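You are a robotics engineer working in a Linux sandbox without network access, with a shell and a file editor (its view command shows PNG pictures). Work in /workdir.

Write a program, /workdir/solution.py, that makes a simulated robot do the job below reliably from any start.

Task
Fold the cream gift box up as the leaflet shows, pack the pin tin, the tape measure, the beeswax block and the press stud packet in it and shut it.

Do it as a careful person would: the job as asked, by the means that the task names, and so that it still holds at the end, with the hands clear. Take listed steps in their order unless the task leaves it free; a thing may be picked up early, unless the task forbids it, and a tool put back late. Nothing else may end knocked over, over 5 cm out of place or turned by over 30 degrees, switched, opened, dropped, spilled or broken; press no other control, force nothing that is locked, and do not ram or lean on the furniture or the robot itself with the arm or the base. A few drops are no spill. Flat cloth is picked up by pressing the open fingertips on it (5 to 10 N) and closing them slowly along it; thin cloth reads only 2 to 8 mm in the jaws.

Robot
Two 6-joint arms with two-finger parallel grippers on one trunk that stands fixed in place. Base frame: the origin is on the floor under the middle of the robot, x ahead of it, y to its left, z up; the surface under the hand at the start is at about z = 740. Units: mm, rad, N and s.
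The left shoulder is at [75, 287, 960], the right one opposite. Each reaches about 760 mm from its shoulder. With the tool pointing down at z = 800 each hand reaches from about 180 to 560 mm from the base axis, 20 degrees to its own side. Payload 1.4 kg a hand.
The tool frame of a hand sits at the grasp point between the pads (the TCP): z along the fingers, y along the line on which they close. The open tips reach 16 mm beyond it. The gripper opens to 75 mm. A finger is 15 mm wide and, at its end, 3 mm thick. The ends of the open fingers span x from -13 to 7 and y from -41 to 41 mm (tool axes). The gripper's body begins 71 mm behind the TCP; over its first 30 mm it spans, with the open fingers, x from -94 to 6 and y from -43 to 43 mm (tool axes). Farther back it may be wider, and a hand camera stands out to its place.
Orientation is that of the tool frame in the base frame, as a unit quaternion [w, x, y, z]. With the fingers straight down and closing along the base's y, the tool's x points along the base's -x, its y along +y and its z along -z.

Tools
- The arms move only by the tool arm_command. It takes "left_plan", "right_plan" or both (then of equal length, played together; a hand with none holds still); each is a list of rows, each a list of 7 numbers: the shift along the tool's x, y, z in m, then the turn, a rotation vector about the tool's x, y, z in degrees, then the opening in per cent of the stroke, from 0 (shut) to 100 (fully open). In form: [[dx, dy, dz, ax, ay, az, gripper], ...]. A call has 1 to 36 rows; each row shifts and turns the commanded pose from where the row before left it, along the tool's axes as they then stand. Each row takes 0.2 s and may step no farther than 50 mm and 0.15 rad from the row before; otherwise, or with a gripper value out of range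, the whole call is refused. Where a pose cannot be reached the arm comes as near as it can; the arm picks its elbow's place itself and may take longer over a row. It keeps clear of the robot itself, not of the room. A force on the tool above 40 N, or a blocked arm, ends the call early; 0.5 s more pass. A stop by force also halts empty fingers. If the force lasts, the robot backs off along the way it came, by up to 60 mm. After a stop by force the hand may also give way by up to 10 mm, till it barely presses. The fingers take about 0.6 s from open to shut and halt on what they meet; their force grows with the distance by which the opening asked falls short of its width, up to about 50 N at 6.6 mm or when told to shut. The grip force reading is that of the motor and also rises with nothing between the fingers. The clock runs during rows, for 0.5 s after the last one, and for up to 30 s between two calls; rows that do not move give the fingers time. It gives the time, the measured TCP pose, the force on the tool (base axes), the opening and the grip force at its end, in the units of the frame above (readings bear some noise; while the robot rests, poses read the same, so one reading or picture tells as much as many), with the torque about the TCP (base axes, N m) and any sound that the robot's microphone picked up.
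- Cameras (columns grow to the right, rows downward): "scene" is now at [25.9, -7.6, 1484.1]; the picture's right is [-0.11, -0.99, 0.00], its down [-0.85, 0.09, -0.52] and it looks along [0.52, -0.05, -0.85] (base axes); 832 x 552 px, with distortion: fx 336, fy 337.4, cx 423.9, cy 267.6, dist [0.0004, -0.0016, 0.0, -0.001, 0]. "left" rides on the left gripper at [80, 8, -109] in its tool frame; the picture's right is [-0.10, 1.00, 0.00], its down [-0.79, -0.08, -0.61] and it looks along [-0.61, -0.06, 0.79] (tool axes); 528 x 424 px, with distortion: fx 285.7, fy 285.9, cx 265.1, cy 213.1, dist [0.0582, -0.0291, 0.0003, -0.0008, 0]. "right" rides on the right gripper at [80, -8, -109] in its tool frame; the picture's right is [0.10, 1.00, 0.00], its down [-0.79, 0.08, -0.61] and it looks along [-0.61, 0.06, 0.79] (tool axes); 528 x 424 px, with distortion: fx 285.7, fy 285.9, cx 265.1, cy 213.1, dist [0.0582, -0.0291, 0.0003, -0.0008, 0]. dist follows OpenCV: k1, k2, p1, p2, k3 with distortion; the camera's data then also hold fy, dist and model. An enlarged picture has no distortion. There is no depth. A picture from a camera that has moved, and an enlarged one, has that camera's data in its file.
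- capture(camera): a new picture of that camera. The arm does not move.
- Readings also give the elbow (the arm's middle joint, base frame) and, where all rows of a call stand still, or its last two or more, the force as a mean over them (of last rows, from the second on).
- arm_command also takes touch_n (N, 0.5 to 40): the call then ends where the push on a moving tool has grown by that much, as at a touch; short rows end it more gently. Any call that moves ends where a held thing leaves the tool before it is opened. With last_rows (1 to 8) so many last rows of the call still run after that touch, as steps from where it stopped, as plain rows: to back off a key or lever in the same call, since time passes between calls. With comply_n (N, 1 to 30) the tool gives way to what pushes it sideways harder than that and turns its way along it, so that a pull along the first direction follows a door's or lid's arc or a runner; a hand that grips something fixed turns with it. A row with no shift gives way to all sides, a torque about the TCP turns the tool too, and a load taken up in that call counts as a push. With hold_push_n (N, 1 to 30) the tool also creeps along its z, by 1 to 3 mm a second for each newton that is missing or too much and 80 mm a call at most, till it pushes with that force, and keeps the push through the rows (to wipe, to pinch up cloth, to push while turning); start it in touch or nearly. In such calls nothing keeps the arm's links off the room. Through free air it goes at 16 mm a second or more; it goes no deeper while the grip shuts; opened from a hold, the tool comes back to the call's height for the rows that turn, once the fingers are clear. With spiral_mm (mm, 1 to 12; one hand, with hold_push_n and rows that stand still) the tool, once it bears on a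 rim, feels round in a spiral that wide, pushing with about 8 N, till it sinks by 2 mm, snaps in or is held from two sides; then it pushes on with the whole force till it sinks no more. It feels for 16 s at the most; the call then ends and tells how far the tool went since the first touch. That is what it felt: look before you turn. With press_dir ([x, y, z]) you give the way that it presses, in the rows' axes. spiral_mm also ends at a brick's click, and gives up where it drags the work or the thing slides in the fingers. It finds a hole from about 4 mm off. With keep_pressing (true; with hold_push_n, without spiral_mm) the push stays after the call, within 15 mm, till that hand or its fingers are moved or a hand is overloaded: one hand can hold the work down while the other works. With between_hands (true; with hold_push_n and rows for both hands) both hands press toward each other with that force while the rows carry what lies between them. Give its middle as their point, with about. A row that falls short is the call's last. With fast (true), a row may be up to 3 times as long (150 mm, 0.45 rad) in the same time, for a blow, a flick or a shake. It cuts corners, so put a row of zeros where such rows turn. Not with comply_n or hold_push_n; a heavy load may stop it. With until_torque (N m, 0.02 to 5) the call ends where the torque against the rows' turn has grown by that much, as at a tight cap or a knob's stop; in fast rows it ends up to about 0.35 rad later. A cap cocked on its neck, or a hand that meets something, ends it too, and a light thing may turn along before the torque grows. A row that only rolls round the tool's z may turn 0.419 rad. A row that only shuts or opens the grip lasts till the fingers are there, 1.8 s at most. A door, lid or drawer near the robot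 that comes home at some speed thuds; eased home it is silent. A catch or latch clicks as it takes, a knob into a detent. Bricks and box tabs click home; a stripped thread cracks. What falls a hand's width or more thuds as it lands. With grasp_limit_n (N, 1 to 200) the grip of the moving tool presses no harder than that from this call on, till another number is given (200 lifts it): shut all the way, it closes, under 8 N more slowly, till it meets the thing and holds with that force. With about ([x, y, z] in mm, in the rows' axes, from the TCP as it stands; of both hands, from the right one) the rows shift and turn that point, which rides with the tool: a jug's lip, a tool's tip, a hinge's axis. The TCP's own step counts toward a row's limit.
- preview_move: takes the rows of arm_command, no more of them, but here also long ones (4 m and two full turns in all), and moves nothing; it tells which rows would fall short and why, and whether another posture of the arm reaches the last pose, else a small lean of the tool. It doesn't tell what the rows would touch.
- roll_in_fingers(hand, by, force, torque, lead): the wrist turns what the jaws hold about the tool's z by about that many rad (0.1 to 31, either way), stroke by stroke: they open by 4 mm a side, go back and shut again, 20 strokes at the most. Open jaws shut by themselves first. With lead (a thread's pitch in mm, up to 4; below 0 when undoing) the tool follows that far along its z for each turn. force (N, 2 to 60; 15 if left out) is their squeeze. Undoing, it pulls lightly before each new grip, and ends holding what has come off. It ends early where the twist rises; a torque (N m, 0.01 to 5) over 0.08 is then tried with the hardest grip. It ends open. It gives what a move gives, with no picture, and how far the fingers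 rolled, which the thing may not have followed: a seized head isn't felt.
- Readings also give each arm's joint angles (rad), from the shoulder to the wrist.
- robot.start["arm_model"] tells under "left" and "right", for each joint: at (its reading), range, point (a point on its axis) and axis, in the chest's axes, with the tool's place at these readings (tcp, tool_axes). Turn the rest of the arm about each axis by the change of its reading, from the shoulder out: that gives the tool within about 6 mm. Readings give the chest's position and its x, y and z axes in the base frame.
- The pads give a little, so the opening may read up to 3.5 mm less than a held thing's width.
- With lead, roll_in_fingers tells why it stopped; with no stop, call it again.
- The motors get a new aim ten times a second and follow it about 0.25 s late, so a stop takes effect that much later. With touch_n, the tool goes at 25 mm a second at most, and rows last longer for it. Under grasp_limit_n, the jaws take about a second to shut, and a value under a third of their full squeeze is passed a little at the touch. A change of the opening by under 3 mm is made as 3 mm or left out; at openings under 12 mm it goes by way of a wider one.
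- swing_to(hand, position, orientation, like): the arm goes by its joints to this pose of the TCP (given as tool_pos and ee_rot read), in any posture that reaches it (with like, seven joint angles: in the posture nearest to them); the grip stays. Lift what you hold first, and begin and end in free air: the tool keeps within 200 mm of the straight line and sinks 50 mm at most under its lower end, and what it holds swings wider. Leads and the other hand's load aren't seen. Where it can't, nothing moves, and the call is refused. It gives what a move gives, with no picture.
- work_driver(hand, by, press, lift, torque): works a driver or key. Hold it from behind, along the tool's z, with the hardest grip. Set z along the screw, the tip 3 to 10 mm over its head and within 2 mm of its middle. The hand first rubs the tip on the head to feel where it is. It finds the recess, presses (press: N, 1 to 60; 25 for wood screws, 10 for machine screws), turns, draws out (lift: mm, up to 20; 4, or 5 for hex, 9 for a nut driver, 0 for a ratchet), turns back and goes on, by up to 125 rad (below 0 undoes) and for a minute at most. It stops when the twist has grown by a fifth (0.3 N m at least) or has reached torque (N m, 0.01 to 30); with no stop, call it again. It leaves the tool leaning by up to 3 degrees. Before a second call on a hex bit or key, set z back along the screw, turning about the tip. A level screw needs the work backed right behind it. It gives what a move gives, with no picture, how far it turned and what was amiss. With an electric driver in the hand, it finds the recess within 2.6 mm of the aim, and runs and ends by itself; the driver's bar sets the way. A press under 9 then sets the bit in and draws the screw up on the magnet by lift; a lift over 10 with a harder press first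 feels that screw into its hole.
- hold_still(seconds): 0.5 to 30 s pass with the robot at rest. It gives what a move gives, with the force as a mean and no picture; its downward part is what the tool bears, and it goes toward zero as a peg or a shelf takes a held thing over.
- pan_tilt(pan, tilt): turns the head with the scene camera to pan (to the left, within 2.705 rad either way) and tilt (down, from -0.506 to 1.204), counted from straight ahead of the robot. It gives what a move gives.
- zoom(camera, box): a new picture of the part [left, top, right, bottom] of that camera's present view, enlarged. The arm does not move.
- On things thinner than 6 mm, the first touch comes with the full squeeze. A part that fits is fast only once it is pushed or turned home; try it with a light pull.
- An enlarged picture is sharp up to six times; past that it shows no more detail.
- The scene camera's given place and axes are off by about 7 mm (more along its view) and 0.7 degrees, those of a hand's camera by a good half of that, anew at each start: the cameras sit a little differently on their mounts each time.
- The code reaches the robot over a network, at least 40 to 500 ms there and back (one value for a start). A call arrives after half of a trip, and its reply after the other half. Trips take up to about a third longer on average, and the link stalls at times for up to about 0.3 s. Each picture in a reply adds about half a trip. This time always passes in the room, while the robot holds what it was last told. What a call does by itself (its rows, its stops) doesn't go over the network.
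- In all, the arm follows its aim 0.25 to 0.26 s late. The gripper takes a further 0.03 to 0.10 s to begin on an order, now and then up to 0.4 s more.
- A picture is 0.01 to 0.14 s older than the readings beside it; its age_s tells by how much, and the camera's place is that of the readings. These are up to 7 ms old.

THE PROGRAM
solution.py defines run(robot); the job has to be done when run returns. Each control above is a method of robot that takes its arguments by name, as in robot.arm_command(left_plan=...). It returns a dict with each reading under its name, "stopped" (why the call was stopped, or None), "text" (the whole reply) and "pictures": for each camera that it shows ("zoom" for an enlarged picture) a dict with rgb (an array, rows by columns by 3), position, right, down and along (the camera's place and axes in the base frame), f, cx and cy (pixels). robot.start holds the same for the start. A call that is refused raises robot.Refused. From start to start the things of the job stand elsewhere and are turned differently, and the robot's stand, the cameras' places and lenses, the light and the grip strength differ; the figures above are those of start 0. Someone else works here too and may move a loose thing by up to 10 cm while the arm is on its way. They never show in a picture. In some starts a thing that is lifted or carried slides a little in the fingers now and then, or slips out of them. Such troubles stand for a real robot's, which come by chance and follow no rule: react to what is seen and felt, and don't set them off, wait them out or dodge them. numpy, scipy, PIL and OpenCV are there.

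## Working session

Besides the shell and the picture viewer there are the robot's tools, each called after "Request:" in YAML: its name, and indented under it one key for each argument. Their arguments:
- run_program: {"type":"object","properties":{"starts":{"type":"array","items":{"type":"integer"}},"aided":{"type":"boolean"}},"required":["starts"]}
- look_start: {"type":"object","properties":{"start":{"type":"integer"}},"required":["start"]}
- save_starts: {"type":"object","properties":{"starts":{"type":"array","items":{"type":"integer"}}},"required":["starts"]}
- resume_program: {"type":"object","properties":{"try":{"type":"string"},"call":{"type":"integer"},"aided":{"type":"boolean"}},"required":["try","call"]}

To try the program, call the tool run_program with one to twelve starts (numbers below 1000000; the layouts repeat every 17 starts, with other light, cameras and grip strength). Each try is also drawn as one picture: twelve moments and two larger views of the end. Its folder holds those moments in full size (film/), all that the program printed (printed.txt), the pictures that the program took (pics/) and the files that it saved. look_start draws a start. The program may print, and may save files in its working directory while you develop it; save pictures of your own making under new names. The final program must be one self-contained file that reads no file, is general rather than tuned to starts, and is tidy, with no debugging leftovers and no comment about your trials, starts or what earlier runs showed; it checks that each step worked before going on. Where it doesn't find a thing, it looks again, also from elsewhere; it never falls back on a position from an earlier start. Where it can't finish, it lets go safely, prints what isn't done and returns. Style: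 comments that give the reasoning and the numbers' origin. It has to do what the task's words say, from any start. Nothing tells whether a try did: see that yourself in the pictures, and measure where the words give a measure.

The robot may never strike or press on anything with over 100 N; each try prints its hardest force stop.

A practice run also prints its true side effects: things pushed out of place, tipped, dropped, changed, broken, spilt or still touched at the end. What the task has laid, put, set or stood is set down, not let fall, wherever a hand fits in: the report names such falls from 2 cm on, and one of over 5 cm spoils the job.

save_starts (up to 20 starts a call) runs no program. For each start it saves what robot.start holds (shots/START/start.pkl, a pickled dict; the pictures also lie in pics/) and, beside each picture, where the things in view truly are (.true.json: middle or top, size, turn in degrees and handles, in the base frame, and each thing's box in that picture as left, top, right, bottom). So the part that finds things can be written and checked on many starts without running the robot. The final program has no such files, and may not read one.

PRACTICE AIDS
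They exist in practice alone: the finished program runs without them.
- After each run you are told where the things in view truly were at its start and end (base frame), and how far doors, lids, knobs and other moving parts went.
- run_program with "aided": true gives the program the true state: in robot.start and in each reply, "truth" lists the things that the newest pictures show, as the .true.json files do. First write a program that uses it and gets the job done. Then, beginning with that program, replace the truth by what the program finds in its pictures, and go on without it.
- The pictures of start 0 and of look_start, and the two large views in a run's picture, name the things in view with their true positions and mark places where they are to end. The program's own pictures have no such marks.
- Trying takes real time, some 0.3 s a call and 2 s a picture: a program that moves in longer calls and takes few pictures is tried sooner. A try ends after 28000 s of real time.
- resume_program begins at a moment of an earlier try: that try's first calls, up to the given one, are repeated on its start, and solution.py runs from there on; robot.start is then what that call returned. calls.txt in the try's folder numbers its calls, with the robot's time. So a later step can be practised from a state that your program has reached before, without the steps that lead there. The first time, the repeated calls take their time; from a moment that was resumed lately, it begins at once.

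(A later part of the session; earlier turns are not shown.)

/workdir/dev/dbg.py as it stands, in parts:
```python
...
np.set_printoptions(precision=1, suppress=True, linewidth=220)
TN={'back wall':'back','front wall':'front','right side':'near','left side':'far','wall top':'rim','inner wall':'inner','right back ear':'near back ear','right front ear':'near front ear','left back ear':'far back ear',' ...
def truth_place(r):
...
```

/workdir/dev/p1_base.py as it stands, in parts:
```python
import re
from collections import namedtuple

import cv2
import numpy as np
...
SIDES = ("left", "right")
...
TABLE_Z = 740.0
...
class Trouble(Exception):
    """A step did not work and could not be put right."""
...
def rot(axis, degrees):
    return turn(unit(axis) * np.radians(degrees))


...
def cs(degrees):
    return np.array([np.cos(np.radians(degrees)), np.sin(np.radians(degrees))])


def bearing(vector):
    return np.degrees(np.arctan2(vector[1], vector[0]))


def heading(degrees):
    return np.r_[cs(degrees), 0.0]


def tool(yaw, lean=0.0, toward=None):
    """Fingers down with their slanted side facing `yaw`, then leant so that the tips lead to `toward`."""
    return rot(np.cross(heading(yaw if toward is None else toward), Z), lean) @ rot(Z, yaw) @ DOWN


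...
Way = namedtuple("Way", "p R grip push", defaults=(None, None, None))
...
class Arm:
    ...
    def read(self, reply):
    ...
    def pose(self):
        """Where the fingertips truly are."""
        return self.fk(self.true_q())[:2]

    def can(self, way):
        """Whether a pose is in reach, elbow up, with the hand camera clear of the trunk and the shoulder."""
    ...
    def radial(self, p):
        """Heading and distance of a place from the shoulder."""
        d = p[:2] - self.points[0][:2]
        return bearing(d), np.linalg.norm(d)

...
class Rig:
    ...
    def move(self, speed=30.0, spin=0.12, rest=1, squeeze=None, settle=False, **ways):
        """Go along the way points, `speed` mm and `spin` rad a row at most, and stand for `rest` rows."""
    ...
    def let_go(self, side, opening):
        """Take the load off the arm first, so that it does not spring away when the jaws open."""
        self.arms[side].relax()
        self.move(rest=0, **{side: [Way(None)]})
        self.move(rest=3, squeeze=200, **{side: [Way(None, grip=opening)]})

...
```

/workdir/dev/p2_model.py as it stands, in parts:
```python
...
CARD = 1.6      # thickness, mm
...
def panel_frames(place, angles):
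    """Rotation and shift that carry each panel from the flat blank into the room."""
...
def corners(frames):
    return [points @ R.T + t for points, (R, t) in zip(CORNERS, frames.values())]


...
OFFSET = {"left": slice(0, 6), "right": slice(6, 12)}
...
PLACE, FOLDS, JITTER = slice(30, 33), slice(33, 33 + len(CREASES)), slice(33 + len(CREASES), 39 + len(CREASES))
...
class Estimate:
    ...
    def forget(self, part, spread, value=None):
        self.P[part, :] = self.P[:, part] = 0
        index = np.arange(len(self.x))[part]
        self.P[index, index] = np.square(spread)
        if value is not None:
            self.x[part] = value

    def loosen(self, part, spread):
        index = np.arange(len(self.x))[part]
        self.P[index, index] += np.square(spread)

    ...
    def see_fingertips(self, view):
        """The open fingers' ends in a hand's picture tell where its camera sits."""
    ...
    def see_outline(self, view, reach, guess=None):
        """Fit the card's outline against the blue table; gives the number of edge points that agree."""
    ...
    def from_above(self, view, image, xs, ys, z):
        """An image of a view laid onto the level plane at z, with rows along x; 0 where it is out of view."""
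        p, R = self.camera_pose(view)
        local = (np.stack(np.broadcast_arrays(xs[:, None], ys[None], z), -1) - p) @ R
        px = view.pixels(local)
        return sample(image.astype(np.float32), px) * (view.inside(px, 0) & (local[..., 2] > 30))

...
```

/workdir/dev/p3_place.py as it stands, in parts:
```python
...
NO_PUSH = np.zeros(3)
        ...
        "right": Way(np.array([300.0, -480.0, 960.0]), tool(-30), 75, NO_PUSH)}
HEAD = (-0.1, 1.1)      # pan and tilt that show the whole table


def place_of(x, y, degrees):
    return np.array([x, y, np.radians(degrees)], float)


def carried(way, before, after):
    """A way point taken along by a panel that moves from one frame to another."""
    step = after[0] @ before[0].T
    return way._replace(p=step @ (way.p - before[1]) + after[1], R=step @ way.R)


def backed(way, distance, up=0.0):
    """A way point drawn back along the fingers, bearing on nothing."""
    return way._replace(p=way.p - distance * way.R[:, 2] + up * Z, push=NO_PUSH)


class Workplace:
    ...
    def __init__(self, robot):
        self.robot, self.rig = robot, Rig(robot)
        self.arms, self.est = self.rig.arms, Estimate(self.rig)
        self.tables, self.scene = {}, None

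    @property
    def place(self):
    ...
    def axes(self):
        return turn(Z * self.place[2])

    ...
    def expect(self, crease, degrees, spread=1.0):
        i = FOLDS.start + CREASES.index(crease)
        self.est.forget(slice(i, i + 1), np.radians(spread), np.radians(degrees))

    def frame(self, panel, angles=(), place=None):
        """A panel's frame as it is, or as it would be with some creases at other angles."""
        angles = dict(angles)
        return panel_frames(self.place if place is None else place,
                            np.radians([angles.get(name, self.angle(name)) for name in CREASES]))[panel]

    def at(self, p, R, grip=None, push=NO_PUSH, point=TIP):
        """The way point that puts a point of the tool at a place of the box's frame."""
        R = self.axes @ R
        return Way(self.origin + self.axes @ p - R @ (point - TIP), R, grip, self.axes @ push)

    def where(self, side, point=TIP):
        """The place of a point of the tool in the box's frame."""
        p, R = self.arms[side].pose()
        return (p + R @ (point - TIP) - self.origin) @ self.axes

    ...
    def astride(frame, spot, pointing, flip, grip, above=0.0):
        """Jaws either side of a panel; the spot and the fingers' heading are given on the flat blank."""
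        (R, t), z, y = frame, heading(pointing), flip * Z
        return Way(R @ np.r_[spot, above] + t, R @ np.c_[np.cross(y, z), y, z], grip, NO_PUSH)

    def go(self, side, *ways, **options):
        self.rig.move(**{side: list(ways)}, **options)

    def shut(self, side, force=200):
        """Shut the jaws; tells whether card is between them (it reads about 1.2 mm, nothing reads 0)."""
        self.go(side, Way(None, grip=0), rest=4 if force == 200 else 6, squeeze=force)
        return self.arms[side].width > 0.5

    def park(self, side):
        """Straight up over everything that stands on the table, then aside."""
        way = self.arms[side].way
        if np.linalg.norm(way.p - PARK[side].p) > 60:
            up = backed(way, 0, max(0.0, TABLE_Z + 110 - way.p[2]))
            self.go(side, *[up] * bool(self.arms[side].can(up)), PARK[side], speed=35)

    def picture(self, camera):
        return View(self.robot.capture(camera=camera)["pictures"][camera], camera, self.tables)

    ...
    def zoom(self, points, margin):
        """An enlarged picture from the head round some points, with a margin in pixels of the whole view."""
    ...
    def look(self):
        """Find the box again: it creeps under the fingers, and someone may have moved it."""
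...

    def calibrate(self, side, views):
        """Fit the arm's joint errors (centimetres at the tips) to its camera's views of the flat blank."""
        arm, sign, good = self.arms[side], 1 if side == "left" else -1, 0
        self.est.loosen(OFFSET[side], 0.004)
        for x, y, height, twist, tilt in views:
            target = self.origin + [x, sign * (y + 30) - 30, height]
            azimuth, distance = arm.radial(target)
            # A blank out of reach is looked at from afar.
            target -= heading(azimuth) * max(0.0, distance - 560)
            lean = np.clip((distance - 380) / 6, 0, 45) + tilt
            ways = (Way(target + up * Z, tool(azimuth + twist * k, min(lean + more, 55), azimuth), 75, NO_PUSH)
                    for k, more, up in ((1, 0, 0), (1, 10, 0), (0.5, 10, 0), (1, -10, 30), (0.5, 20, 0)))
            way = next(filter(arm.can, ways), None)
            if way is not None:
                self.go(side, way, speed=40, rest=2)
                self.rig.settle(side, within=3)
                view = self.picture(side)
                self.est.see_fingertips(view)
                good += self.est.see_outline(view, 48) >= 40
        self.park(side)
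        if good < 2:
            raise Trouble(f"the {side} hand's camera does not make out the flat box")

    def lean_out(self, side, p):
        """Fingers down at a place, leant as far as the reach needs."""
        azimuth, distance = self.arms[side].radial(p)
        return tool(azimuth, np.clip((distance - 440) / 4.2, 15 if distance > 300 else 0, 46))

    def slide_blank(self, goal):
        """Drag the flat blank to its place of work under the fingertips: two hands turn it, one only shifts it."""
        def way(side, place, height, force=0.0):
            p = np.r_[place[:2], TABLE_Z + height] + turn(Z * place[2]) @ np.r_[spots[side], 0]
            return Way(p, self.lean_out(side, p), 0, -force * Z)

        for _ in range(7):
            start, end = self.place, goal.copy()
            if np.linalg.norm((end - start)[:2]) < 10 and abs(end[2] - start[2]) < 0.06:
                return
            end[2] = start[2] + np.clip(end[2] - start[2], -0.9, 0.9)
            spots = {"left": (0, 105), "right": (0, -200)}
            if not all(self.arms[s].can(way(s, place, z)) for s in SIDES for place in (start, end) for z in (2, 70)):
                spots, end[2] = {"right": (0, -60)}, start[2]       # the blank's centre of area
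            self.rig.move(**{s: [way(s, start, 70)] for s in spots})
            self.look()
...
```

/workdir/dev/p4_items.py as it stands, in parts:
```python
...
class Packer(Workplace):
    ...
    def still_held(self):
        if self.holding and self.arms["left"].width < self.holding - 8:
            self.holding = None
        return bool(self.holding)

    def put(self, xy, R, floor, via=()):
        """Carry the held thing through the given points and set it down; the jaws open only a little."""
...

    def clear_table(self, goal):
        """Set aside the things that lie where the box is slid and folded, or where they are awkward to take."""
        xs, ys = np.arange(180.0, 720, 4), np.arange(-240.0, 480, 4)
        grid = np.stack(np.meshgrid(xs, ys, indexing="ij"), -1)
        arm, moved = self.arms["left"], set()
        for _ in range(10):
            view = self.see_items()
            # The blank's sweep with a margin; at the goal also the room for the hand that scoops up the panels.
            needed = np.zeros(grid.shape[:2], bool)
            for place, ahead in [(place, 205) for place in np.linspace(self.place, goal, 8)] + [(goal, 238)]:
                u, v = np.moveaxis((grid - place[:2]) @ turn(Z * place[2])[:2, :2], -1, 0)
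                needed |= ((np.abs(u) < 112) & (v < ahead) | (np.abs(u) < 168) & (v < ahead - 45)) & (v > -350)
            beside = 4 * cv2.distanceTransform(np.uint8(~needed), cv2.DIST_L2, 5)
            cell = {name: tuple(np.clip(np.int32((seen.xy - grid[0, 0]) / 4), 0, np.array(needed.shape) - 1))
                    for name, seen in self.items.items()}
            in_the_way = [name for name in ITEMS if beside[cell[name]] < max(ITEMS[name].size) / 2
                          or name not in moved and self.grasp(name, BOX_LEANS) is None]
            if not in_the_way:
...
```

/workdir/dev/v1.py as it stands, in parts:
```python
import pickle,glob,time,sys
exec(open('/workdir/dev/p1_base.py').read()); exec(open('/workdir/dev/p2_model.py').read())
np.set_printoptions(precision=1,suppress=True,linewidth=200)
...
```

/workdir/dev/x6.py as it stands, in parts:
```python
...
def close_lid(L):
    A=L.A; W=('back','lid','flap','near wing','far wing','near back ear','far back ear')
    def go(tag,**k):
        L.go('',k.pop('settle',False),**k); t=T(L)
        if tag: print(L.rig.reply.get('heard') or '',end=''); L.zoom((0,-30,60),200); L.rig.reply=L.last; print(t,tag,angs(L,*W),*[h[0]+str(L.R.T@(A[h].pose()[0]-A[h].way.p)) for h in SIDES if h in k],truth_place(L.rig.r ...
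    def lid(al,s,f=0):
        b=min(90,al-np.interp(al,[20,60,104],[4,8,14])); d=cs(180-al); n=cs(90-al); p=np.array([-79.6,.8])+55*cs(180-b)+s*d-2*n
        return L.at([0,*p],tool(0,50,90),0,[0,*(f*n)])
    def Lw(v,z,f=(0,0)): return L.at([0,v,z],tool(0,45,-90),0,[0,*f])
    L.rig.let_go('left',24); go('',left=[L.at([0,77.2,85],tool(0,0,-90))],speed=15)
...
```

```bash
cd /workdir; cat > dev/p5_fold.py <<'E'

# ---------------------------------------------------------------- folding the tray

WALL_HANDS = {"near": "right", "far": "left"}
FRONT_WALL = 77.2       # v of the middle of the double front wall


def rest_angle(peak):
    """Where a crease comes to rest after being bent to `peak` degrees: it springs back by about half."""
    return 0.55 * (peak - 7.5)


def crease_torque(degrees):
    """N mm per mm of crease that it takes to hold a crease which has been bent before."""
    return 0.008 * degrees + 0.14


class TrayFolder(Workplace):
    """Steps 2 to 5 of the leaflet. One hand pins the base down while the other folds."""

    def __init__(self, robot):
        super().__init__(robot)
        self.holder = None

    def hold(self, side, spot, R):
        """Pin the base to the table with shut fingertips, the wrist leant out of the other arm's way."""
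        if self.holder == (side, spot):
            return
        self.release()
        for hand in SIDES:
            self.park(hand)
        self.look()
        if np.linalg.norm((self.place - self.goal)[:2]) > 30 or abs(self.place[2] - self.goal[2]) > 0.17:
            self.slide_blank()
        self.go(side, self.at((*spot, 110), R, 0))
        self.look()
        self.go(side, self.at((*spot, 110), R), self.at((*spot, 12), R), speed=15, settle=True)
        self.go(side, self.at((*spot, 3), R), speed=3)
        # 14 N outweigh the few newtons that a fold takes; the soft wrist gives out at about 18.
        self.go(side, self.at((*spot, 3), R, push=-14 * Z), speed=3)
        self.holder = side, spot
        self.look()

    def release(self):
        if self.holder:
            side, self.holder = self.holder[0], None
            p = self.arms[side].pose()[0]
            self.go(side, Way(p + 2 * Z, push=NO_PUSH), Way(p + 110 * Z), speed=20)
            self.park(side)

    def scoop(self, side, u, edge, roll=0):
        """Get a fingertip under an edge of the blank that lies flat on the table.

        The pad is pressed against the cut edge and raised, and friction takes the edge along. The first stroke
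        leaves it a millimetre up; in the second the finger lies down under it.
        """
        arm, s = self.arms[side], 1 if side == "right" else -1
        pad, table = np.array([6.0 * (roll > 0), -30.0 * s, 16.0]), 0.0

        def way(beyond, z, lean=7):
            return self.at((u, edge + s * beyond, table + z), tool(0, lean, 90 * s) @ rot(Y, -roll), 60, point=pad)

        self.go(side, way(-14, 80))
        # The soft arm is sent so far beyond the edge that it presses with 2.7 N, and its sag is made up for.
        give = arm.give(self.axes @ Y) @ self.axes
        beyond, sag = 4 + 2.7 * give[1], 0.5 * s * give[2] / give[1]
        for last in (False, True):
            self.go(side, way(-9, 10), way(-8, 5), speed=8, settle=True)
            self.go(side, way(-6, -7), speed=2)
            # That felt for the table, which is not there where the blank overhangs it.
            table = np.clip(self.where(side, pad)[2], -4.5, table + 1)
            self.go(side, way(0, -3), way(10, -2), way(beyond, (beyond - 10) * sag - 1), speed=3)
            self.go(side, way(beyond, 2.5 + beyond * sag), speed=1.2, rest=0)
            if not last:
                self.go(side, way(0, 3), way(-8, 5), speed=3, rest=0)
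        for far, z, lean in ((beyond, 4, 15), (beyond, 7, 30), (beyond, 9, 45), (beyond + 7, 10, 50), (32, 12, 50)):
            self.go(side, way(far, z + min(beyond, 15) * sag, lean), speed=1.5, spin=0.08, rest=0)

    def lift_wall(self, wall):
        """Start a side wall's crease by one of its ears, which is much easier to scoop up than the wall."""
        side = WALL_HANDS[wall]
        arm, s = self.arms[side], 1 if side == "right" else -1
        ear = "near back ear" if wall == "near" else "far front ear"
        raised, opened = self.frame(ear, {ear: 38}), self.angle(wall)

        def way(slant, grip, above=0.0):
            return self.astride(raised, (-129 * s, -105 * s), 90 * s - slant, s, grip, above)

        def lifted(degrees):
            return carried(held, raised, self.frame(ear, {ear: 38, wall: degrees}))

        self.scoop(side, *((-130, -136.3) if wall == "near" else (122, 136.3, 10)))
        slant = next((slant for slant in range(6, -25, -3) if arm.can(way(slant, 16))), 0)
        self.go(side, *[way(slant, grip, grip / 2 - 1) for grip in (55, 40, 28, 16)], speed=5)
        self.go(side, way(slant, 16), speed=5)
        if self.shut(side):
            held = Way(*arm.pose(), 0, NO_PUSH)
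            peak = next((a for a in range(56, 20, -2) if arm.can(lifted(a + 2))), 20)
            self.go(side, *map(lifted, np.linspace(opened, peak, 8)[1:]), speed=8, spin=0.1)
            self.go(side, *map(lifted, np.linspace(peak, rest_angle(peak - 2), 4)[1:]), speed=8, spin=0.1)
            self.expect(wall, rest_angle(peak - 2), 8)
            self.expect(ear, 17, 8)
        self.go(side, Way(None, grip=24), rest=2)
        self.go(side, backed(arm.way, 45), backed(arm.way, 45, 50), speed=15)

    def push_wall(self, wall, peak):
        """Push a started side wall far over the base with one pad, and keep it there while the crease sets."""
        side, s = WALL_HANDS[wall], 1 if wall == "far" else -1
        arm, pad = self.arms[side], np.array([7.0, 22.0, 16.0])
        R = tool(-90, 38) if wall == "far" else tool(90, 30, 70)

        def way(out, z, push=(0, 0)):
            return self.at((s * (96 + out), 25 * s, z), R, 44, (s * push[0], 0, push[1]), pad)

        angle = goal = self.angle(wall)
        out, z = 55 * cs(angle) + [14, -16]
        self.go(side, way(out, 85))
        self.go(side, way(out, max(5, z)), speed=15, settle=True)
        force, bias, done = 0.5, np.zeros(2), []
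        for _ in range(24):
            # Up to the upright the pad rubs under the wall's edge; from there it bears 42 mm up the wall.
            before, goal = goal, min(angle + 13, peak)
            wanted = (np.array([55 * cs(goal)[0] + 1, np.clip(55 * cs(angle)[1] - 10, 5, 43)]) if goal < 90
                      else 42 * cs(goal) + [1, CARD])
            normal = cs(max(goal, 80) + 90)
            force += 0.03 * (goal - before)
            done.append((goal, way(*wanted + bias, force * normal)))
            self.go(side, done[-1][1], speed=8)
            # How far the pad has got tells the wall's angle, and how far it lags tells the force that is missing.
            now = self.where(side, pad)[[0, 2]] * [s, 1] - [96, 0]
            angle = max(angle, np.degrees(np.arccos(min(1, (now[0] - 1) / 55))) if now[0] > 1
                        else bearing(now - [1, CARD]))
            lag, direction = wanted - now, self.axes @ [s * normal[0], 0, normal[1]]
            force = np.clip(force + 0.6 * (lag @ normal) / (direction @ arm.give(direction)), 0, 9)
            bias = np.clip(bias + 0.5 * (lag - normal * (lag @ normal)), -8, 8)
            if angle > peak - 2:
                break
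        self.rig.wait(20)       # gains about 10 degrees
        back = [step._replace(p=step.p + 3 * Z) for goal, step in done[::-1] if goal > peak / 2]
        self.go(side, *back, way(55 * cs(peak / 2)[0] + 20, 48), way(30, 85), speed=10)
        self.expect(wall, rest_angle(angle) + 10, 8)
        for end in ("front", "back"):
            self.expect(f"{wall} {end} ear", -30, 8)    # the table has levered them outward

    def side_wall(self, wall):
        if wall == "near":
            self.hold("left", (30, 45), tool(-20, 33, -65))
        else:
            self.hold("right", (-30, -45), tool(0, 28, 55))
        peak = 156
        for _ in range(8):
            if self.angle(wall) < 14:
                self.lift_wall(wall)
            else:
                self.push_wall(wall, peak)
                peak = min(peak + 6, 170)
            self.park(WALL_HANDS[wall])
            self.look()
            # A wall that leans out would not stop the front wall.
            if self.angle(wall) > 87:
                return
        raise Trouble(f"the {wall} side wall does not stay up")

    def fold_ear(self, side, ear, peak, wait):
        """Sweep an ear in with the pads, then pinch it toward its wall so that it springs back to square."""
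        wall, end, _ = ear.split()
        arm, su, sv = self.arms[side], 1 if wall == "far" else -1, 1 if end == "front" else -1

        def way(spot, z, grip, finger, R, push=(0, 0)):
            """A pad (finger 1: the outer one) at a spot given outward from the corner, along v and inward along u."""
            return self.at((su * (96 + z * cs(self.angle(wall))[0] - spot[1]), sv * (77.3 + spot[0]), z), R, grip,
                           (-su * push[1], sv * push[0], 0), np.array([-6, finger * su * sv * grip / 2, 16]))

        def force(degrees, radius):
            return 62 * crease_torque(degrees) / radius * cs(degrees + 90)

        def low(degrees):
            return way(42 * cs(degrees), 15, 70, 1, slanted, force(degrees, 44))

        def swept(degrees):
            # Past the corner the outer finger closes onto the wall's outside and takes the ear's pull.
            return way(38 * cs(degrees), 30, 62 if degrees < 105 else 38 * cs(degrees)[1] - 1, -1, R,
                       force(degrees, 38) * [1, degrees < 90])

        if self.angle(ear) < 40:
            # Pushed near its foot the ear folds; pushed at its top it would tip the wall.
            slanted = rot(Y, 7.5 * su - 1.5) @ tool(-90 * sv, 38)
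            spot = 30, min(-14, 59 * cs(self.angle(ear))[1] - 12)
            self.go(side, way(spot, 75, 70, 1, slanted))
            self.go(side, way(spot, 15, 70, 1, slanted), speed=15, settle=True)
            for stroke in ((-15, 0, 15, 30), (45, 60), (75, 90)):
                self.go(side, *map(low, stroke), speed=6)
            self.go(side, *[backed(low(a), 0) for a in (70, 50, 35)], way((40, 24), 75, 70, 1, slanted), speed=12)
        R = tool(-90 * sv, 33 if ear == "far front ear" else 30)
        self.expect(wall, 90, 1.5)
        self.go(side, way((50, 28), 75, 62, -1, R))
        self.go(side, way((50, 28), 30, 62, -1, R), speed=15, settle=True)
        for stroke in ((60, 75, 90, 104), (110,), (122, 135)):
            self.go(side, *map(swept, stroke), speed=6, rest=2)
        grips = np.linspace(arm.way.grip, 2 * CARD + 38 * np.tan(np.radians(180 - peak)), 4)[1:]
        self.go(side, *[way((-38, grip), 30, grip, -1, R, (-0.6, 0)) for grip in grips], speed=5, rest=3)
        if wait:
            self.rig.wait(wait)
        self.go(side, *[backed(swept(a), 0) for a in (135, 122, 110)], speed=8)
        self.go(side, *[backed(swept(a), 0) for a in (95, 70)], way((16, 36), 85, 62, -1, R), speed=10)
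        self.expect(ear, 88, 15)

    def ear(self, ear):
        side = "left" if "front" in ear else "right"
        if side == "right":
            self.hold("left", (0, 60), tool(-20, 33, -65))
        else:
            self.hold("right", (-15, -45), tool(10, 28, 70))
        for peak, wait in ((159, 0), (163, 10), (166, 20)):
            self.fold_ear(side, ear, peak, wait)
            self.park(side)
            self.look()
            if self.angle(ear) > 78:
                return
        raise Trouble(f"the {ear} does not stay in")

    def front_way(self, v, z, lean, grip, finger, push=(0, 0), u=0):
        """A pad of the left hand (finger 1: the outer one) at the front wall, the jaws closing along v."""
        return self.at((u, v, z), tool(0, lean, -90), grip, (0, *push), np.array([0, finger * grip / 2, 16]))

    def inner_face(self, front, top, along):
        """The v and z of a spot on the inner wall's underside, and the way to push it; `top` is its two creases."""
        R, t = self.frame("inner", {"front": front, "rim": top / 2, "inner": top / 2})
        return ((R @ [0, 139.4 + along, -CARD / 2] + t - self.origin) @ self.axes)[1:], (R[:, 2] @ self.axes)[1:]

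    def start_front_wall(self):
        """Raise the front wall once, so that it stays half up and leaves room for the fingers behind it."""
        self.hold("right", (-15, -45), tool(10, 28, 70))
        for _ in range(6):
            self.scoop("left", 0, 192.5)
            faces = {a: self.inner_face(a, a / 10, 25) for a in (15, 25, 35, 45, 55, 65, 72, 80)}
            self.go("left", *[self.front_way(*spot, 50, 60, 1, normal * (0.0225 * a + 0.2))
                              for a, (spot, normal) in faces.items()], speed=8)
            self.go("left", *[self.front_way(*faces[a][0], 50, 60, 1) for a in (72, 55, 35)],
                    self.front_way(200, 40, 50, 60, 1), self.front_way(200, 110, 45, 60, 1), speed=15)
            self.expect("front", 30, 14)
            self.park("left")
            self.look()
            if self.angle("front") > 22:
                return
        raise Trouble("the front wall does not come up")

    def roll_inner_wall(self):
        """Push the front wall against the side walls, and roll the inner wall over the ears down to the floor."""
        arm, way = self.arms["left"], self.front_way
        self.go("left", way(200, 110, 45, 8, -1))
        self.go("left", way(200, 42, 45, 8, -1), way(185, 42, 45, 8, -1), speed=15, settle=True)
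        faces = {a: self.inner_face(a, (a - 35) / 5.3, 30) for a in (35, 45, 57, 69, 80, 88)}
        self.go("left", *[way(*spot + [3, 0], 45, 8, -1, normal * (0.019 * a + 0.17))
                          for a, (spot, normal) in faces.items()], speed=6, rest=2)
        force, angle, goal = 2.0, 10, 10
        for _ in range(26):
            before, goal = goal, min(angle + 14, 135)
            force += 0.02 * (goal - before)
            (v, z), normal = self.inner_face(90, goal, 34)
            lean = np.interp(goal, [10, 90, 135], [45, 15, 0])
            # The outer finger stays just outside the front wall, and the push always keeps that wall up.
            grip = np.clip((81 - v) / cs(lean)[0], 6, 60) if goal >= 85 else np.interp(goal, [10, 50], [8, 50])
            push = min(force * normal[0], -1.5), force * normal[1]
            self.go("left", way(v + 3 * (goal < 80), z, lean, grip, -1, push), speed=6)
            now = self.where("left", np.array([0, -arm.width / 2, 16]))[1:]
            angle = max(angle, bearing((now[1] - 57.5, 77.8 - now[0])) + 2)
            direction = self.axes @ np.r_[0, normal]
            force = np.clip(force + 0.6 * ((v, z) - now) @ normal / (direction @ arm.give(direction)), 0, 14)
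            if angle > 122:
                break
        else:
            raise Trouble("the inner wall does not roll over")
        for z, force in ((28, 7), (18, 8), (10, 8), (5, 8), (5, 12)):
            self.go("left", way(80, z, 0, 25, 1, (-1.5, -force)), speed=5, rest=2)
            if self.where("left")[2] < 8:
                break
        for grip in (20, 16, 12, 8, 4, 0):
            self.go("left", way(80, 5, 0, grip, 1, (-1.5, -2)), speed=5, rest=2)

    def lock_tabs(self):
        """Pinch the double wall so lightly that the inner layer can slide, and draw it down into the slots."""
        arm, way, clicks = self.arms["left"], self.front_way, self.rig.clicks
        for u, squeeze in ((0, 7), (0, 12), (-35, 7), (35, 7)):
            self.rig.let_go("left", 14)
            self.go("left", way(85, 14, 0, 14, 1, u=u), speed=8, rest=2)
            self.go("left", way(FRONT_WALL, 14, 0, 0, 0, u=u), speed=8, rest=10, squeeze=squeeze)
            if not 4 < arm.width < 9:       # two layers of card and the ears between them
                break
            for force in (5, 10, 15):
                self.go("left", way(FRONT_WALL, 12, 0, 0, 0, (0, -force), u), speed=4, rest=3)
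            if self.rig.clicks >= 2:
                break
        self.rig.let_go("left", 24)
        self.go("left", way(88, 10, 0, 24, 1, u=u), way(88, 90, 0, 24, 1, u=u), speed=15)

    def inner_wall(self):
        self.hold("right", (-15, -45), tool(10, 28, 70))
        self.roll_inner_wall()
        self.lock_tabs()
        for crease in ("front", "rim", "inner"):
            self.expect(crease, 90, 1.5)
        for ear in ("near front ear", "far front ear"):
            self.expect(ear, 90)
        if self.rig.clicks < 2:
            raise Trouble("the tabs have not clicked into their slots")
        self.release()
        self.park("left")
        self.look()


# ---------------------------------------------------------------- the lid

# For each panel of the lid: where the jaws take it and the fingers' heading, on the flat blank; how far it is
# bent, and for how long; the back wall's angle and the tray's y and turn from the beginning to the end of that.
# Tray and back wall move along so that the right wrist stays within its range and off its own shoulder.
# The flap is bent only a little: its spring against the front wall is what keeps the lid shut.
Bend = namedtuple("Bend", "spot pointing peak wait least back start end")
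BENDS = {
    "near wing": Bend((-128, -254), 68, 160, 15, 83, 24, (-50, 16), (-50, -6)),
    "far wing": Bend((127, -255), 86, 160, 15, 83, 58, (-10, -32), (-10, -32)),
    "flap": Bend((0, -312), 62, 110, 0, 45, 32, (-70, -8), (-70, -8)),
}


class LidFolder(Workplace):
    """Steps 6 to 8 of the leaflet. The left hand holds and turns the tray by its front wall."""

    def __init__(self, robot):
        super().__init__(robot)
        self.has_tray = False

    def take_tray(self):
        if not self.has_tray:
            R = tool(0, 0, -90)
            self.go("left", self.at((0, FRONT_WALL, 100), R, 36))
            self.look()
            self.go("left", self.at((0, FRONT_WALL, 100), R), self.at((0, FRONT_WALL, 18), R), speed=15, settle=True)
            self.has_tray = self.shut("left", 25)
            if not self.has_tray:
                raise Trouble("the front wall is not between the fingers")
            self.look()

    def leave_tray(self):
        if self.has_tray:
            self.has_tray = False
            self.rig.let_go("left", 24)
            self.go("left", backed(self.arms["left"].way, 70), speed=15)
            self.park("left")

    def tray_way(self, place=None, tilt=0.0):
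        """The left hand's way point for another place or tilt of the tray."""
        way = carried(self.arms["left"].way, self.frame("base"), self.frame("base", {"base": tilt}, place))
        return way._replace(push=NO_PUSH)

    def move_tray(self, y, degrees):
        self.take_tray()
        goal = place_of(self.tray_x, y, degrees)
        for _ in range(3):
            if np.linalg.norm((self.place - goal)[:2]) < 8 and abs(self.place[2] - goal[2]) < 0.06:
                return
            self.go("left", *map(self.tray_way, np.linspace(self.place, goal, 5)), speed=8, spin=0.06, rest=2,
                    settle=True)
            self.est.forget(PLACE, [4, 4, 0.03], goal)
            self.look()
        raise Trouble("the tray does not follow the hand")

    def raise_lid(self):
        """Tip the tray so that the right hand gets under the flap, and raise back wall and lid by it."""
        pad = np.array([0.0, -37.0, 16.0])

        def under(v, z):
            return self.at((0, v, z), tool(0, 50, 90), 74, point=pad)

        def lifted(back, lid, force=0.0):
            R, t = self.frame("flap", {"back": back, "lid": lid, "flap": lid / 6})
            return self.at((R @ [0, -305, -1] + t - self.origin) @ self.axes, tool(0, 50, 90) @ rot(Y, -min(back, 20)),
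                           74, force * R[:, 2] @ self.axes, pad)

        self.move_tray(-110, -12)
        for _ in range(3):
            self.go("right", under(-353, 90))
            self.go("right", under(-346, 6), speed=15, settle=True)
            level = self.tray_way()
            self.go("left", self.tray_way(tilt=8), speed=4, spin=0.04, rest=2)
            self.go("right", under(-301, 8), speed=8)
            self.go("left", level, level._replace(push=-12 * Z), speed=4, spin=0.04)
            self.go("right", *[lifted(a, min(0.7 * a, 11), 0.8) for a in (6, 12, *range(20, 90, 10))],
                    lifted(90, 15, 0.8), speed=12)
            self.rig.wait(5)
            self.go("right", *[lifted(a, (a - 40) / 4.5) for a in (80, 70, 60, 50, 42)], speed=15)
            self.go("right", backed(self.arms["right"].way, 70), speed=15)
            self.go("left", level, speed=4)
            self.expect("back", 30, 14)
            self.expect("lid", 6, 3)
            self.park("right")
            self.look()
            if self.angle("back") > 25:
                return
        raise Trouble("the back wall does not come up")

    def eased(self, way):
        """A way point of the right hand, rolled about the jaws' axis as little as brings it into reach."""
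        ways = (way._replace(R=way.R @ rot(Y, degrees)) for degrees in (0, 10, -10, 20, -20, 30, -30))
        return next(filter(self.arms["right"].can, ways), way)

    def bend(self, panel, more):
        """Take a wing or the flap between the jaws and swing it about its crease."""
        arm, plan = self.arms["right"], BENDS[panel]
        peak, swing = plan.peak + more, np.subtract(plan.end, plan.start)

        def share(degrees):
            return np.clip((degrees - 30) / 100, 0, 1)

        def place(degrees):
            return here + place_of(0, *swing) * (share(degrees) - share(first))

        def way(degrees, place, grip=None):
            angles = {panel: degrees, "back": np.interp(degrees, [90, peak], [back, plan.back])}
            return self.astride(self.frame(panel, angles, place), plan.spot, plan.pointing, 1, grip)

        self.move_tray(*plan.start + swing * share(self.angle(panel)))
        here, first, back = self.place, self.angle(panel), self.angle("back")
        self.go("right", self.eased(backed(way(first, here, 44), 50)), speed=20)
        self.go("right", way(first, here), speed=12, settle=True)
        if self.shut("right"):
            # Steps this small are one row each for both hands, which keeps them in time.
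            stroke, rest = np.linspace(first, peak, 34)[1:], rest_angle(peak) + (5 if plan.wait else 2)
            self.rig.move(speed=20, spin=0.13, right=[way(a, place(a)) for a in stroke],
                          left=[self.tray_way(place(a)) for a in stroke])
            self.est.x[PLACE] = place(peak)
            if plan.wait:
                self.rig.wait(plan.wait)
            self.go("right", *[way(a, place(peak)) for a in np.linspace(peak, rest, 8)[1:]], speed=10, spin=0.1)
            self.expect(panel, rest, 8)
        self.go("right", Way(None, grip=24), rest=2)
        self.go("right", self.eased(backed(arm.way, 50)), speed=15)

    def lid_panel(self, panel):
        for more in (0, 4, 8):
            self.bend(panel, more)
            self.expect("back", self.angle("back"), 4)
            self.park("right")
            self.look()
            if self.angle(panel) > BENDS[panel].least:
                return
        raise Trouble(f"the lid's {panel} does not stay folded")

    def behind_lid(self, degrees, along=80, force=0.0):
        """The right hand's shut tips on the lid's outside; `degrees` runs from 0, flat open, to 180, shut."""
        back = min(90, degrees - np.interp(degrees, [20, 60, 104], [4, 8, 14]))
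        normal = cs(90 - degrees)
        spot = [-79.6, CARD / 2] + 55 * cs(180 - back) + along * cs(180 - degrees) - 2 * normal
        return self.at((0, *spot), tool(0, 50, 90), 0, (0, *force * normal))

    def lid_corner(self, rise, flap, force=0.7, thrust=0.0, up=0.0, wider=0.0):
        """The left hand astride the corner of lid and flap: one pad 23 mm up the lid, one 33 mm down the flap."""
        corner = [-79.6, 56.5] + 151.4 * cs(rise)
        a = corner - 23 * cs(rise) + cs(rise + 90)
        b = corner + 33 * cs(rise - flap) + cs(rise - flap + 90)
        return self.at((0, *(a + b) / 2 + [0, up]), tool(0, -bearing(b - a), -90), np.linalg.norm(b - a) + wider,
                       (0, *force * cs(rise - 90) - thrust * cs(rise)))

    def swing_lid(self):
        """Bring the lid over till its wings are inside the side walls; the left hand keeps the tray from sliding."""
        def before_wall(v, z):
            return self.at((0, v, z), tool(0, 45, -90), 0)

        self.go("left", before_wall(105, 110))
        self.look()
        self.go("left", before_wall(105, 80), before_wall(92, 48), speed=15, settle=True)
        self.go("left", before_wall(82, 48), speed=3)
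        opened = self.angle("back") + self.angle("lid")
        if opened < 70:
            beneath = [backed(self.behind_lid(opened, along), 0, up) for along, up in ((175, 55), (175, -25), (135, -20))]
            self.go("right", *beneath[:2], speed=20, settle=True)
            self.go("right", beneath[2], speed=8)
        else:
            self.go("right", self.behind_lid(opened - 25), speed=20, settle=True)
        angles = np.arange(min(opened, 138), 138.1, (138.1 - min(opened, 132)) / 15)
        self.go("right", *[self.behind_lid(a, np.interp(a, [30, 95], [135, 80]), np.interp(a, [30, 110], [0.5, 2]))
                           for a in angles], speed=9)
        self.go("left", before_wall(110, 60), before_wall(125, 170), speed=20)

    def tuck_flap(self):
        """Pinch the flap under the lid, lower it behind the front wall, and hand the lid over to the right hand."""
        def behind_wall(v, z, force=0.0):
            return self.at((0, v, z), tool(0, 50, 90), 0, force * Y)

        corner = self.lid_corner
        above = corner(28, 62, 0, up=75)
        self.go("left", above._replace(p=above.p + 20 * self.axes[:, 1], R=self.axes @ tool(0, 25, -90)), speed=20)
        self.go("left", corner(28, 66, 0, up=45, wider=4), speed=10, settle=True)
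        self.go("left", corner(28, 66, 0.5, wider=2), speed=5, rest=2)
        # The pads would slide off the corner unless they are thrust onto it; the right hand takes that thrust.
        self.go("right", backed(self.arms["right"].way, 20), behind_wall(-100, 95), behind_wall(-92, 44), speed=12,
                settle=True)
        self.go("right", behind_wall(-82, 44, 0.3), speed=3)
        for rise, flap, thrust in ((28, 76, 1.5), (28, 86, 2.5), (28, 97, 3), (28, 108, 3),
                                   (22, 108, 2.5), (17, 108, 2.5), (13, 108, 2.5), (13, 108, 0)):
            self.rig.move(left=[corner(rise, flap, thrust=thrust)], right=[behind_wall(-82, 44, thrust)],
                          speed=4.5, rest=2)
        self.go("right", behind_wall(-95, 50), behind_wall(-95, 90), self.behind_lid(150), self.behind_lid(158),
                speed=12)
        self.go("right", self.behind_lid(165, force=1), speed=5, rest=2)
        loose = corner(13, 108, 0, wider=6)
        self.go("left", loose, backed(loose, 50), speed=8, rest=2)

    def press_lid(self):
        def over_wall(z, force=0.0):
            return self.at((0, 60, z), tool(0, 30, -90), 0, -force * Z)

        for degrees in (173, 179):
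            self.go("right", self.behind_lid(degrees, force=2.5), speed=4, rest=2)
        self.go("left", over_wall(90))
        self.go("left", over_wall(66), speed=10, settle=True)
        for force in (3, 7):
            self.go("left", over_wall(57, force), speed=5, rest=2)
        way = self.arms["right"].way
        self.go("right", backed(way, 0, 10), backed(way, 90), speed=12)
        self.go("left", over_wall(60), over_wall(150), speed=8)

    def shut_lid(self):
        for _ in range(3):
            self.swing_lid()
            self.tuck_flap()
            self.press_lid()
            for side in SIDES:
                self.park(side)
            self.rig.wait(5)        # a lid that does not hold has risen by then
            self.expect("back", 88, 2)
            self.expect("lid", 80, 14)
            self.expect("flap", 88, 2)
            self.look()
            if self.angle("back") + self.angle("lid") > 173.5:
                return
        raise Trouble("the lid does not stay shut")
E
cat > dev/p6_run.py <<'E'


# ---------------------------------------------------------------- the job

class Job(Packer, TrayFolder, LidFolder):

    def steps(self):
        """What is to be done, in the leaflet's order, with the packing before the lid is shut."""
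        return [
            ("find the flat box", self.find_blank),
            ("calibrate the arms", self.calibrate),
            ("choose the place of work", self.choose_place),
            ("clear the place of work", self.clear_table),
            ("slide the box there", self.slide_blank),
            ("calibrate the arms there", self.calibrate),
            *[(f"fold up the {wall} side wall", partial(self.side_wall, wall)) for wall in ("near", "far")],
            *[(f"fold in the {wall} {end} ear", partial(self.ear, f"{wall} {end} ear"))
              for end in ("back", "front") for wall in ("near", "far")],
            ("fold up the front wall", self.start_front_wall),
            ("roll the inner wall over and lock its tabs", self.inner_wall),
            ("fold up the back wall with the lid", self.raise_lid),
            *[(f"fold in the lid's {panel}", partial(self.lid_panel, panel)) for panel in BENDS],
            ("let go of the tray", self.leave_tray),
            ("pack the four things", self.pack),
            ("shut the lid", self.shut_lid),
        ]

    def stand_back(self):
        """Set down what is carried, take all load off the box, and draw both hands out of it."""
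        if self.still_held():
            way = self.arms["left"].way
            self.put(way.p[:2], way.R, 0.0, [way.p])
        self.holder, self.has_tray = None, False
        for side, arm in self.arms.items():
            self.rig.let_go(side, min(75, arm.width + 16))
        for side, arm in self.arms.items():
            if arm.way.p[2] < TABLE_Z + 110:
                ways = backed(arm.way, 40), backed(arm.way, 20, 20), backed(arm.way, 0, 40)
                self.go(side, next(filter(arm.can, ways), arm.way), speed=10)
            self.park(side)


def run(robot):
    job = Job(robot)
    steps = job.steps()
    for index, (name, step) in enumerate(steps):
        for _ in range(3):
            try:
                step()
                break
            except (Trouble, robot.Refused) as trouble:
                print(f"Trying to {name}: {trouble}")
            try:
                job.stand_back()
            except (Trouble, robot.Refused) as trouble:
                print(f"Standing back: {trouble}")
        else:
            print("Not done: " + "; ".join(name for name, _ in steps[index:]))
            return
    print("The box is folded, packed and shut.")
E
python3 - <<'E'
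import re
p='/workdir/dev/p1_base.py'; s=open(p).read()
s=s.replace("from collections import namedtuple\n","from collections import namedtuple\nfrom functools import partial\n"); open(p,'w').write(s)
p='/workdir/dev/p3_place.py'; s=open(p).read()
s=s.replace("""        self.tables, self.scene = {}, None
""","""        self.tables, self.scene = {}, None
        self.goal, self.tray_x = None, None     # where the blank is folded, and where the tray stands later
""")
old=s[s.index("    def calibrate(self, side, views):"):s.index("    def lean_out")]
new='''    def choose_place(self):
        """The box is folded where both arms reach all round it, as far out as the leaflet leaves room."""
        xs, ys = np.arange(440.0, 640, 4), np.arange(-340.0, 80, 4)
        view = self.zoom(np.array([[x, y, TABLE_Z] for x in xs[[0, -1]] for y in ys[[0, -1]]]), 10)
        free = np.uint8(self.est.from_above(view, view.table, xs, ys, TABLE_Z) > 0.5)
        for points in corners(panel_frames(self.place, self.est.x[FOLDS])):
            cv2.fillPoly(free, [np.int32((points[:, 1::-1] - [ys[0], xs[0]]) / 4)], 1)
        # Of what covers the table, only the leaflet is wider than 100 mm.
        leaflet = cv2.morphologyEx(1 - cv2.dilate(free, np.ones((3, 3))), cv2.MORPH_OPEN, np.ones((9, 25)),
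                                   borderType=cv2.BORDER_CONSTANT, borderValue=0)
        foot = xs[leaflet.any(1)].min(initial=xs[-1])
        self.tray_x = np.clip(foot - 200, 335, 365)
        self.goal = place_of(self.tray_x, -110, 10)

    def calibrate(self):
        """Fit each arm's joint errors (centimetres at the tips) to its camera's views of the flat blank."""
        for side, sign in (("right", -1), ("left", 1)):
            arm, good = self.arms[side], 0
            self.est.loosen(OFFSET[side], 0.004)
            for x, y, height, twist, tilt in CALIBRATION_VIEWS:
                target = self.origin + [x, sign * (y + 30) - 30, height]
                azimuth, distance = arm.radial(target)
                # A blank out of reach is looked at from afar.
                target -= heading(azimuth) * max(0.0, distance - 560)
                lean = np.clip((distance - 380) / 6, 0, 45) + tilt
                ways = (Way(target + up * Z, tool(azimuth + twist * k, min(lean + more, 55), azimuth), 75, NO_PUSH)
                        for k, more, up in ((1, 0, 0), (1, 10, 0), (0.5, 10, 0), (1, -10, 30), (0.5, 20, 0)))
                way = next(filter(arm.can, ways), None)
                if way is not None:
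                    self.go(side, way, speed=40, rest=2)
                    self.rig.settle(side, within=3)
                    view = self.picture(side)
                    self.est.see_fingertips(view)
                    good += self.est.see_outline(view, 48) >= 40
            self.park(side)
            if good < 2:
                raise Trouble(f"the {side} hand's camera does not make out the flat box")

'''
s=s.replace(old,new)
s=s.replace("""HEAD = (-0.1, 1.1)      # pan and tilt that show the whole table
""","""HEAD = (-0.1, 1.1)      # pan and tilt that show the whole table
# Shift in x and y, height, twist and tilt of the hand: different enough to tell the joints' errors apart.
CALIBRATION_VIEWS = ((0, 0, 130, 0, 0), (30, 40, 110, -55, 10), (-20, 40, 110, 55, 10), (0, 60, 90, 0, 25))
""")
s=s.replace("def slide_blank(self, goal):","def slide_blank(self):").replace("start, end = self.place, goal.copy()","start, end = self.place, self.goal.copy()")
open(p,'w').write(s)
p='/workdir/dev/p4_items.py'; s=open(p).read()
s=s.replace("def clear_table(self, goal):","def clear_table(self):").replace("np.linspace(self.place, goal, 8)] + [(goal, 238)]","np.linspace(self.place, self.goal, 8)] + [(self.goal, 238)]")
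open(p,'w').write(s)
E
```

```text
(no output)
```

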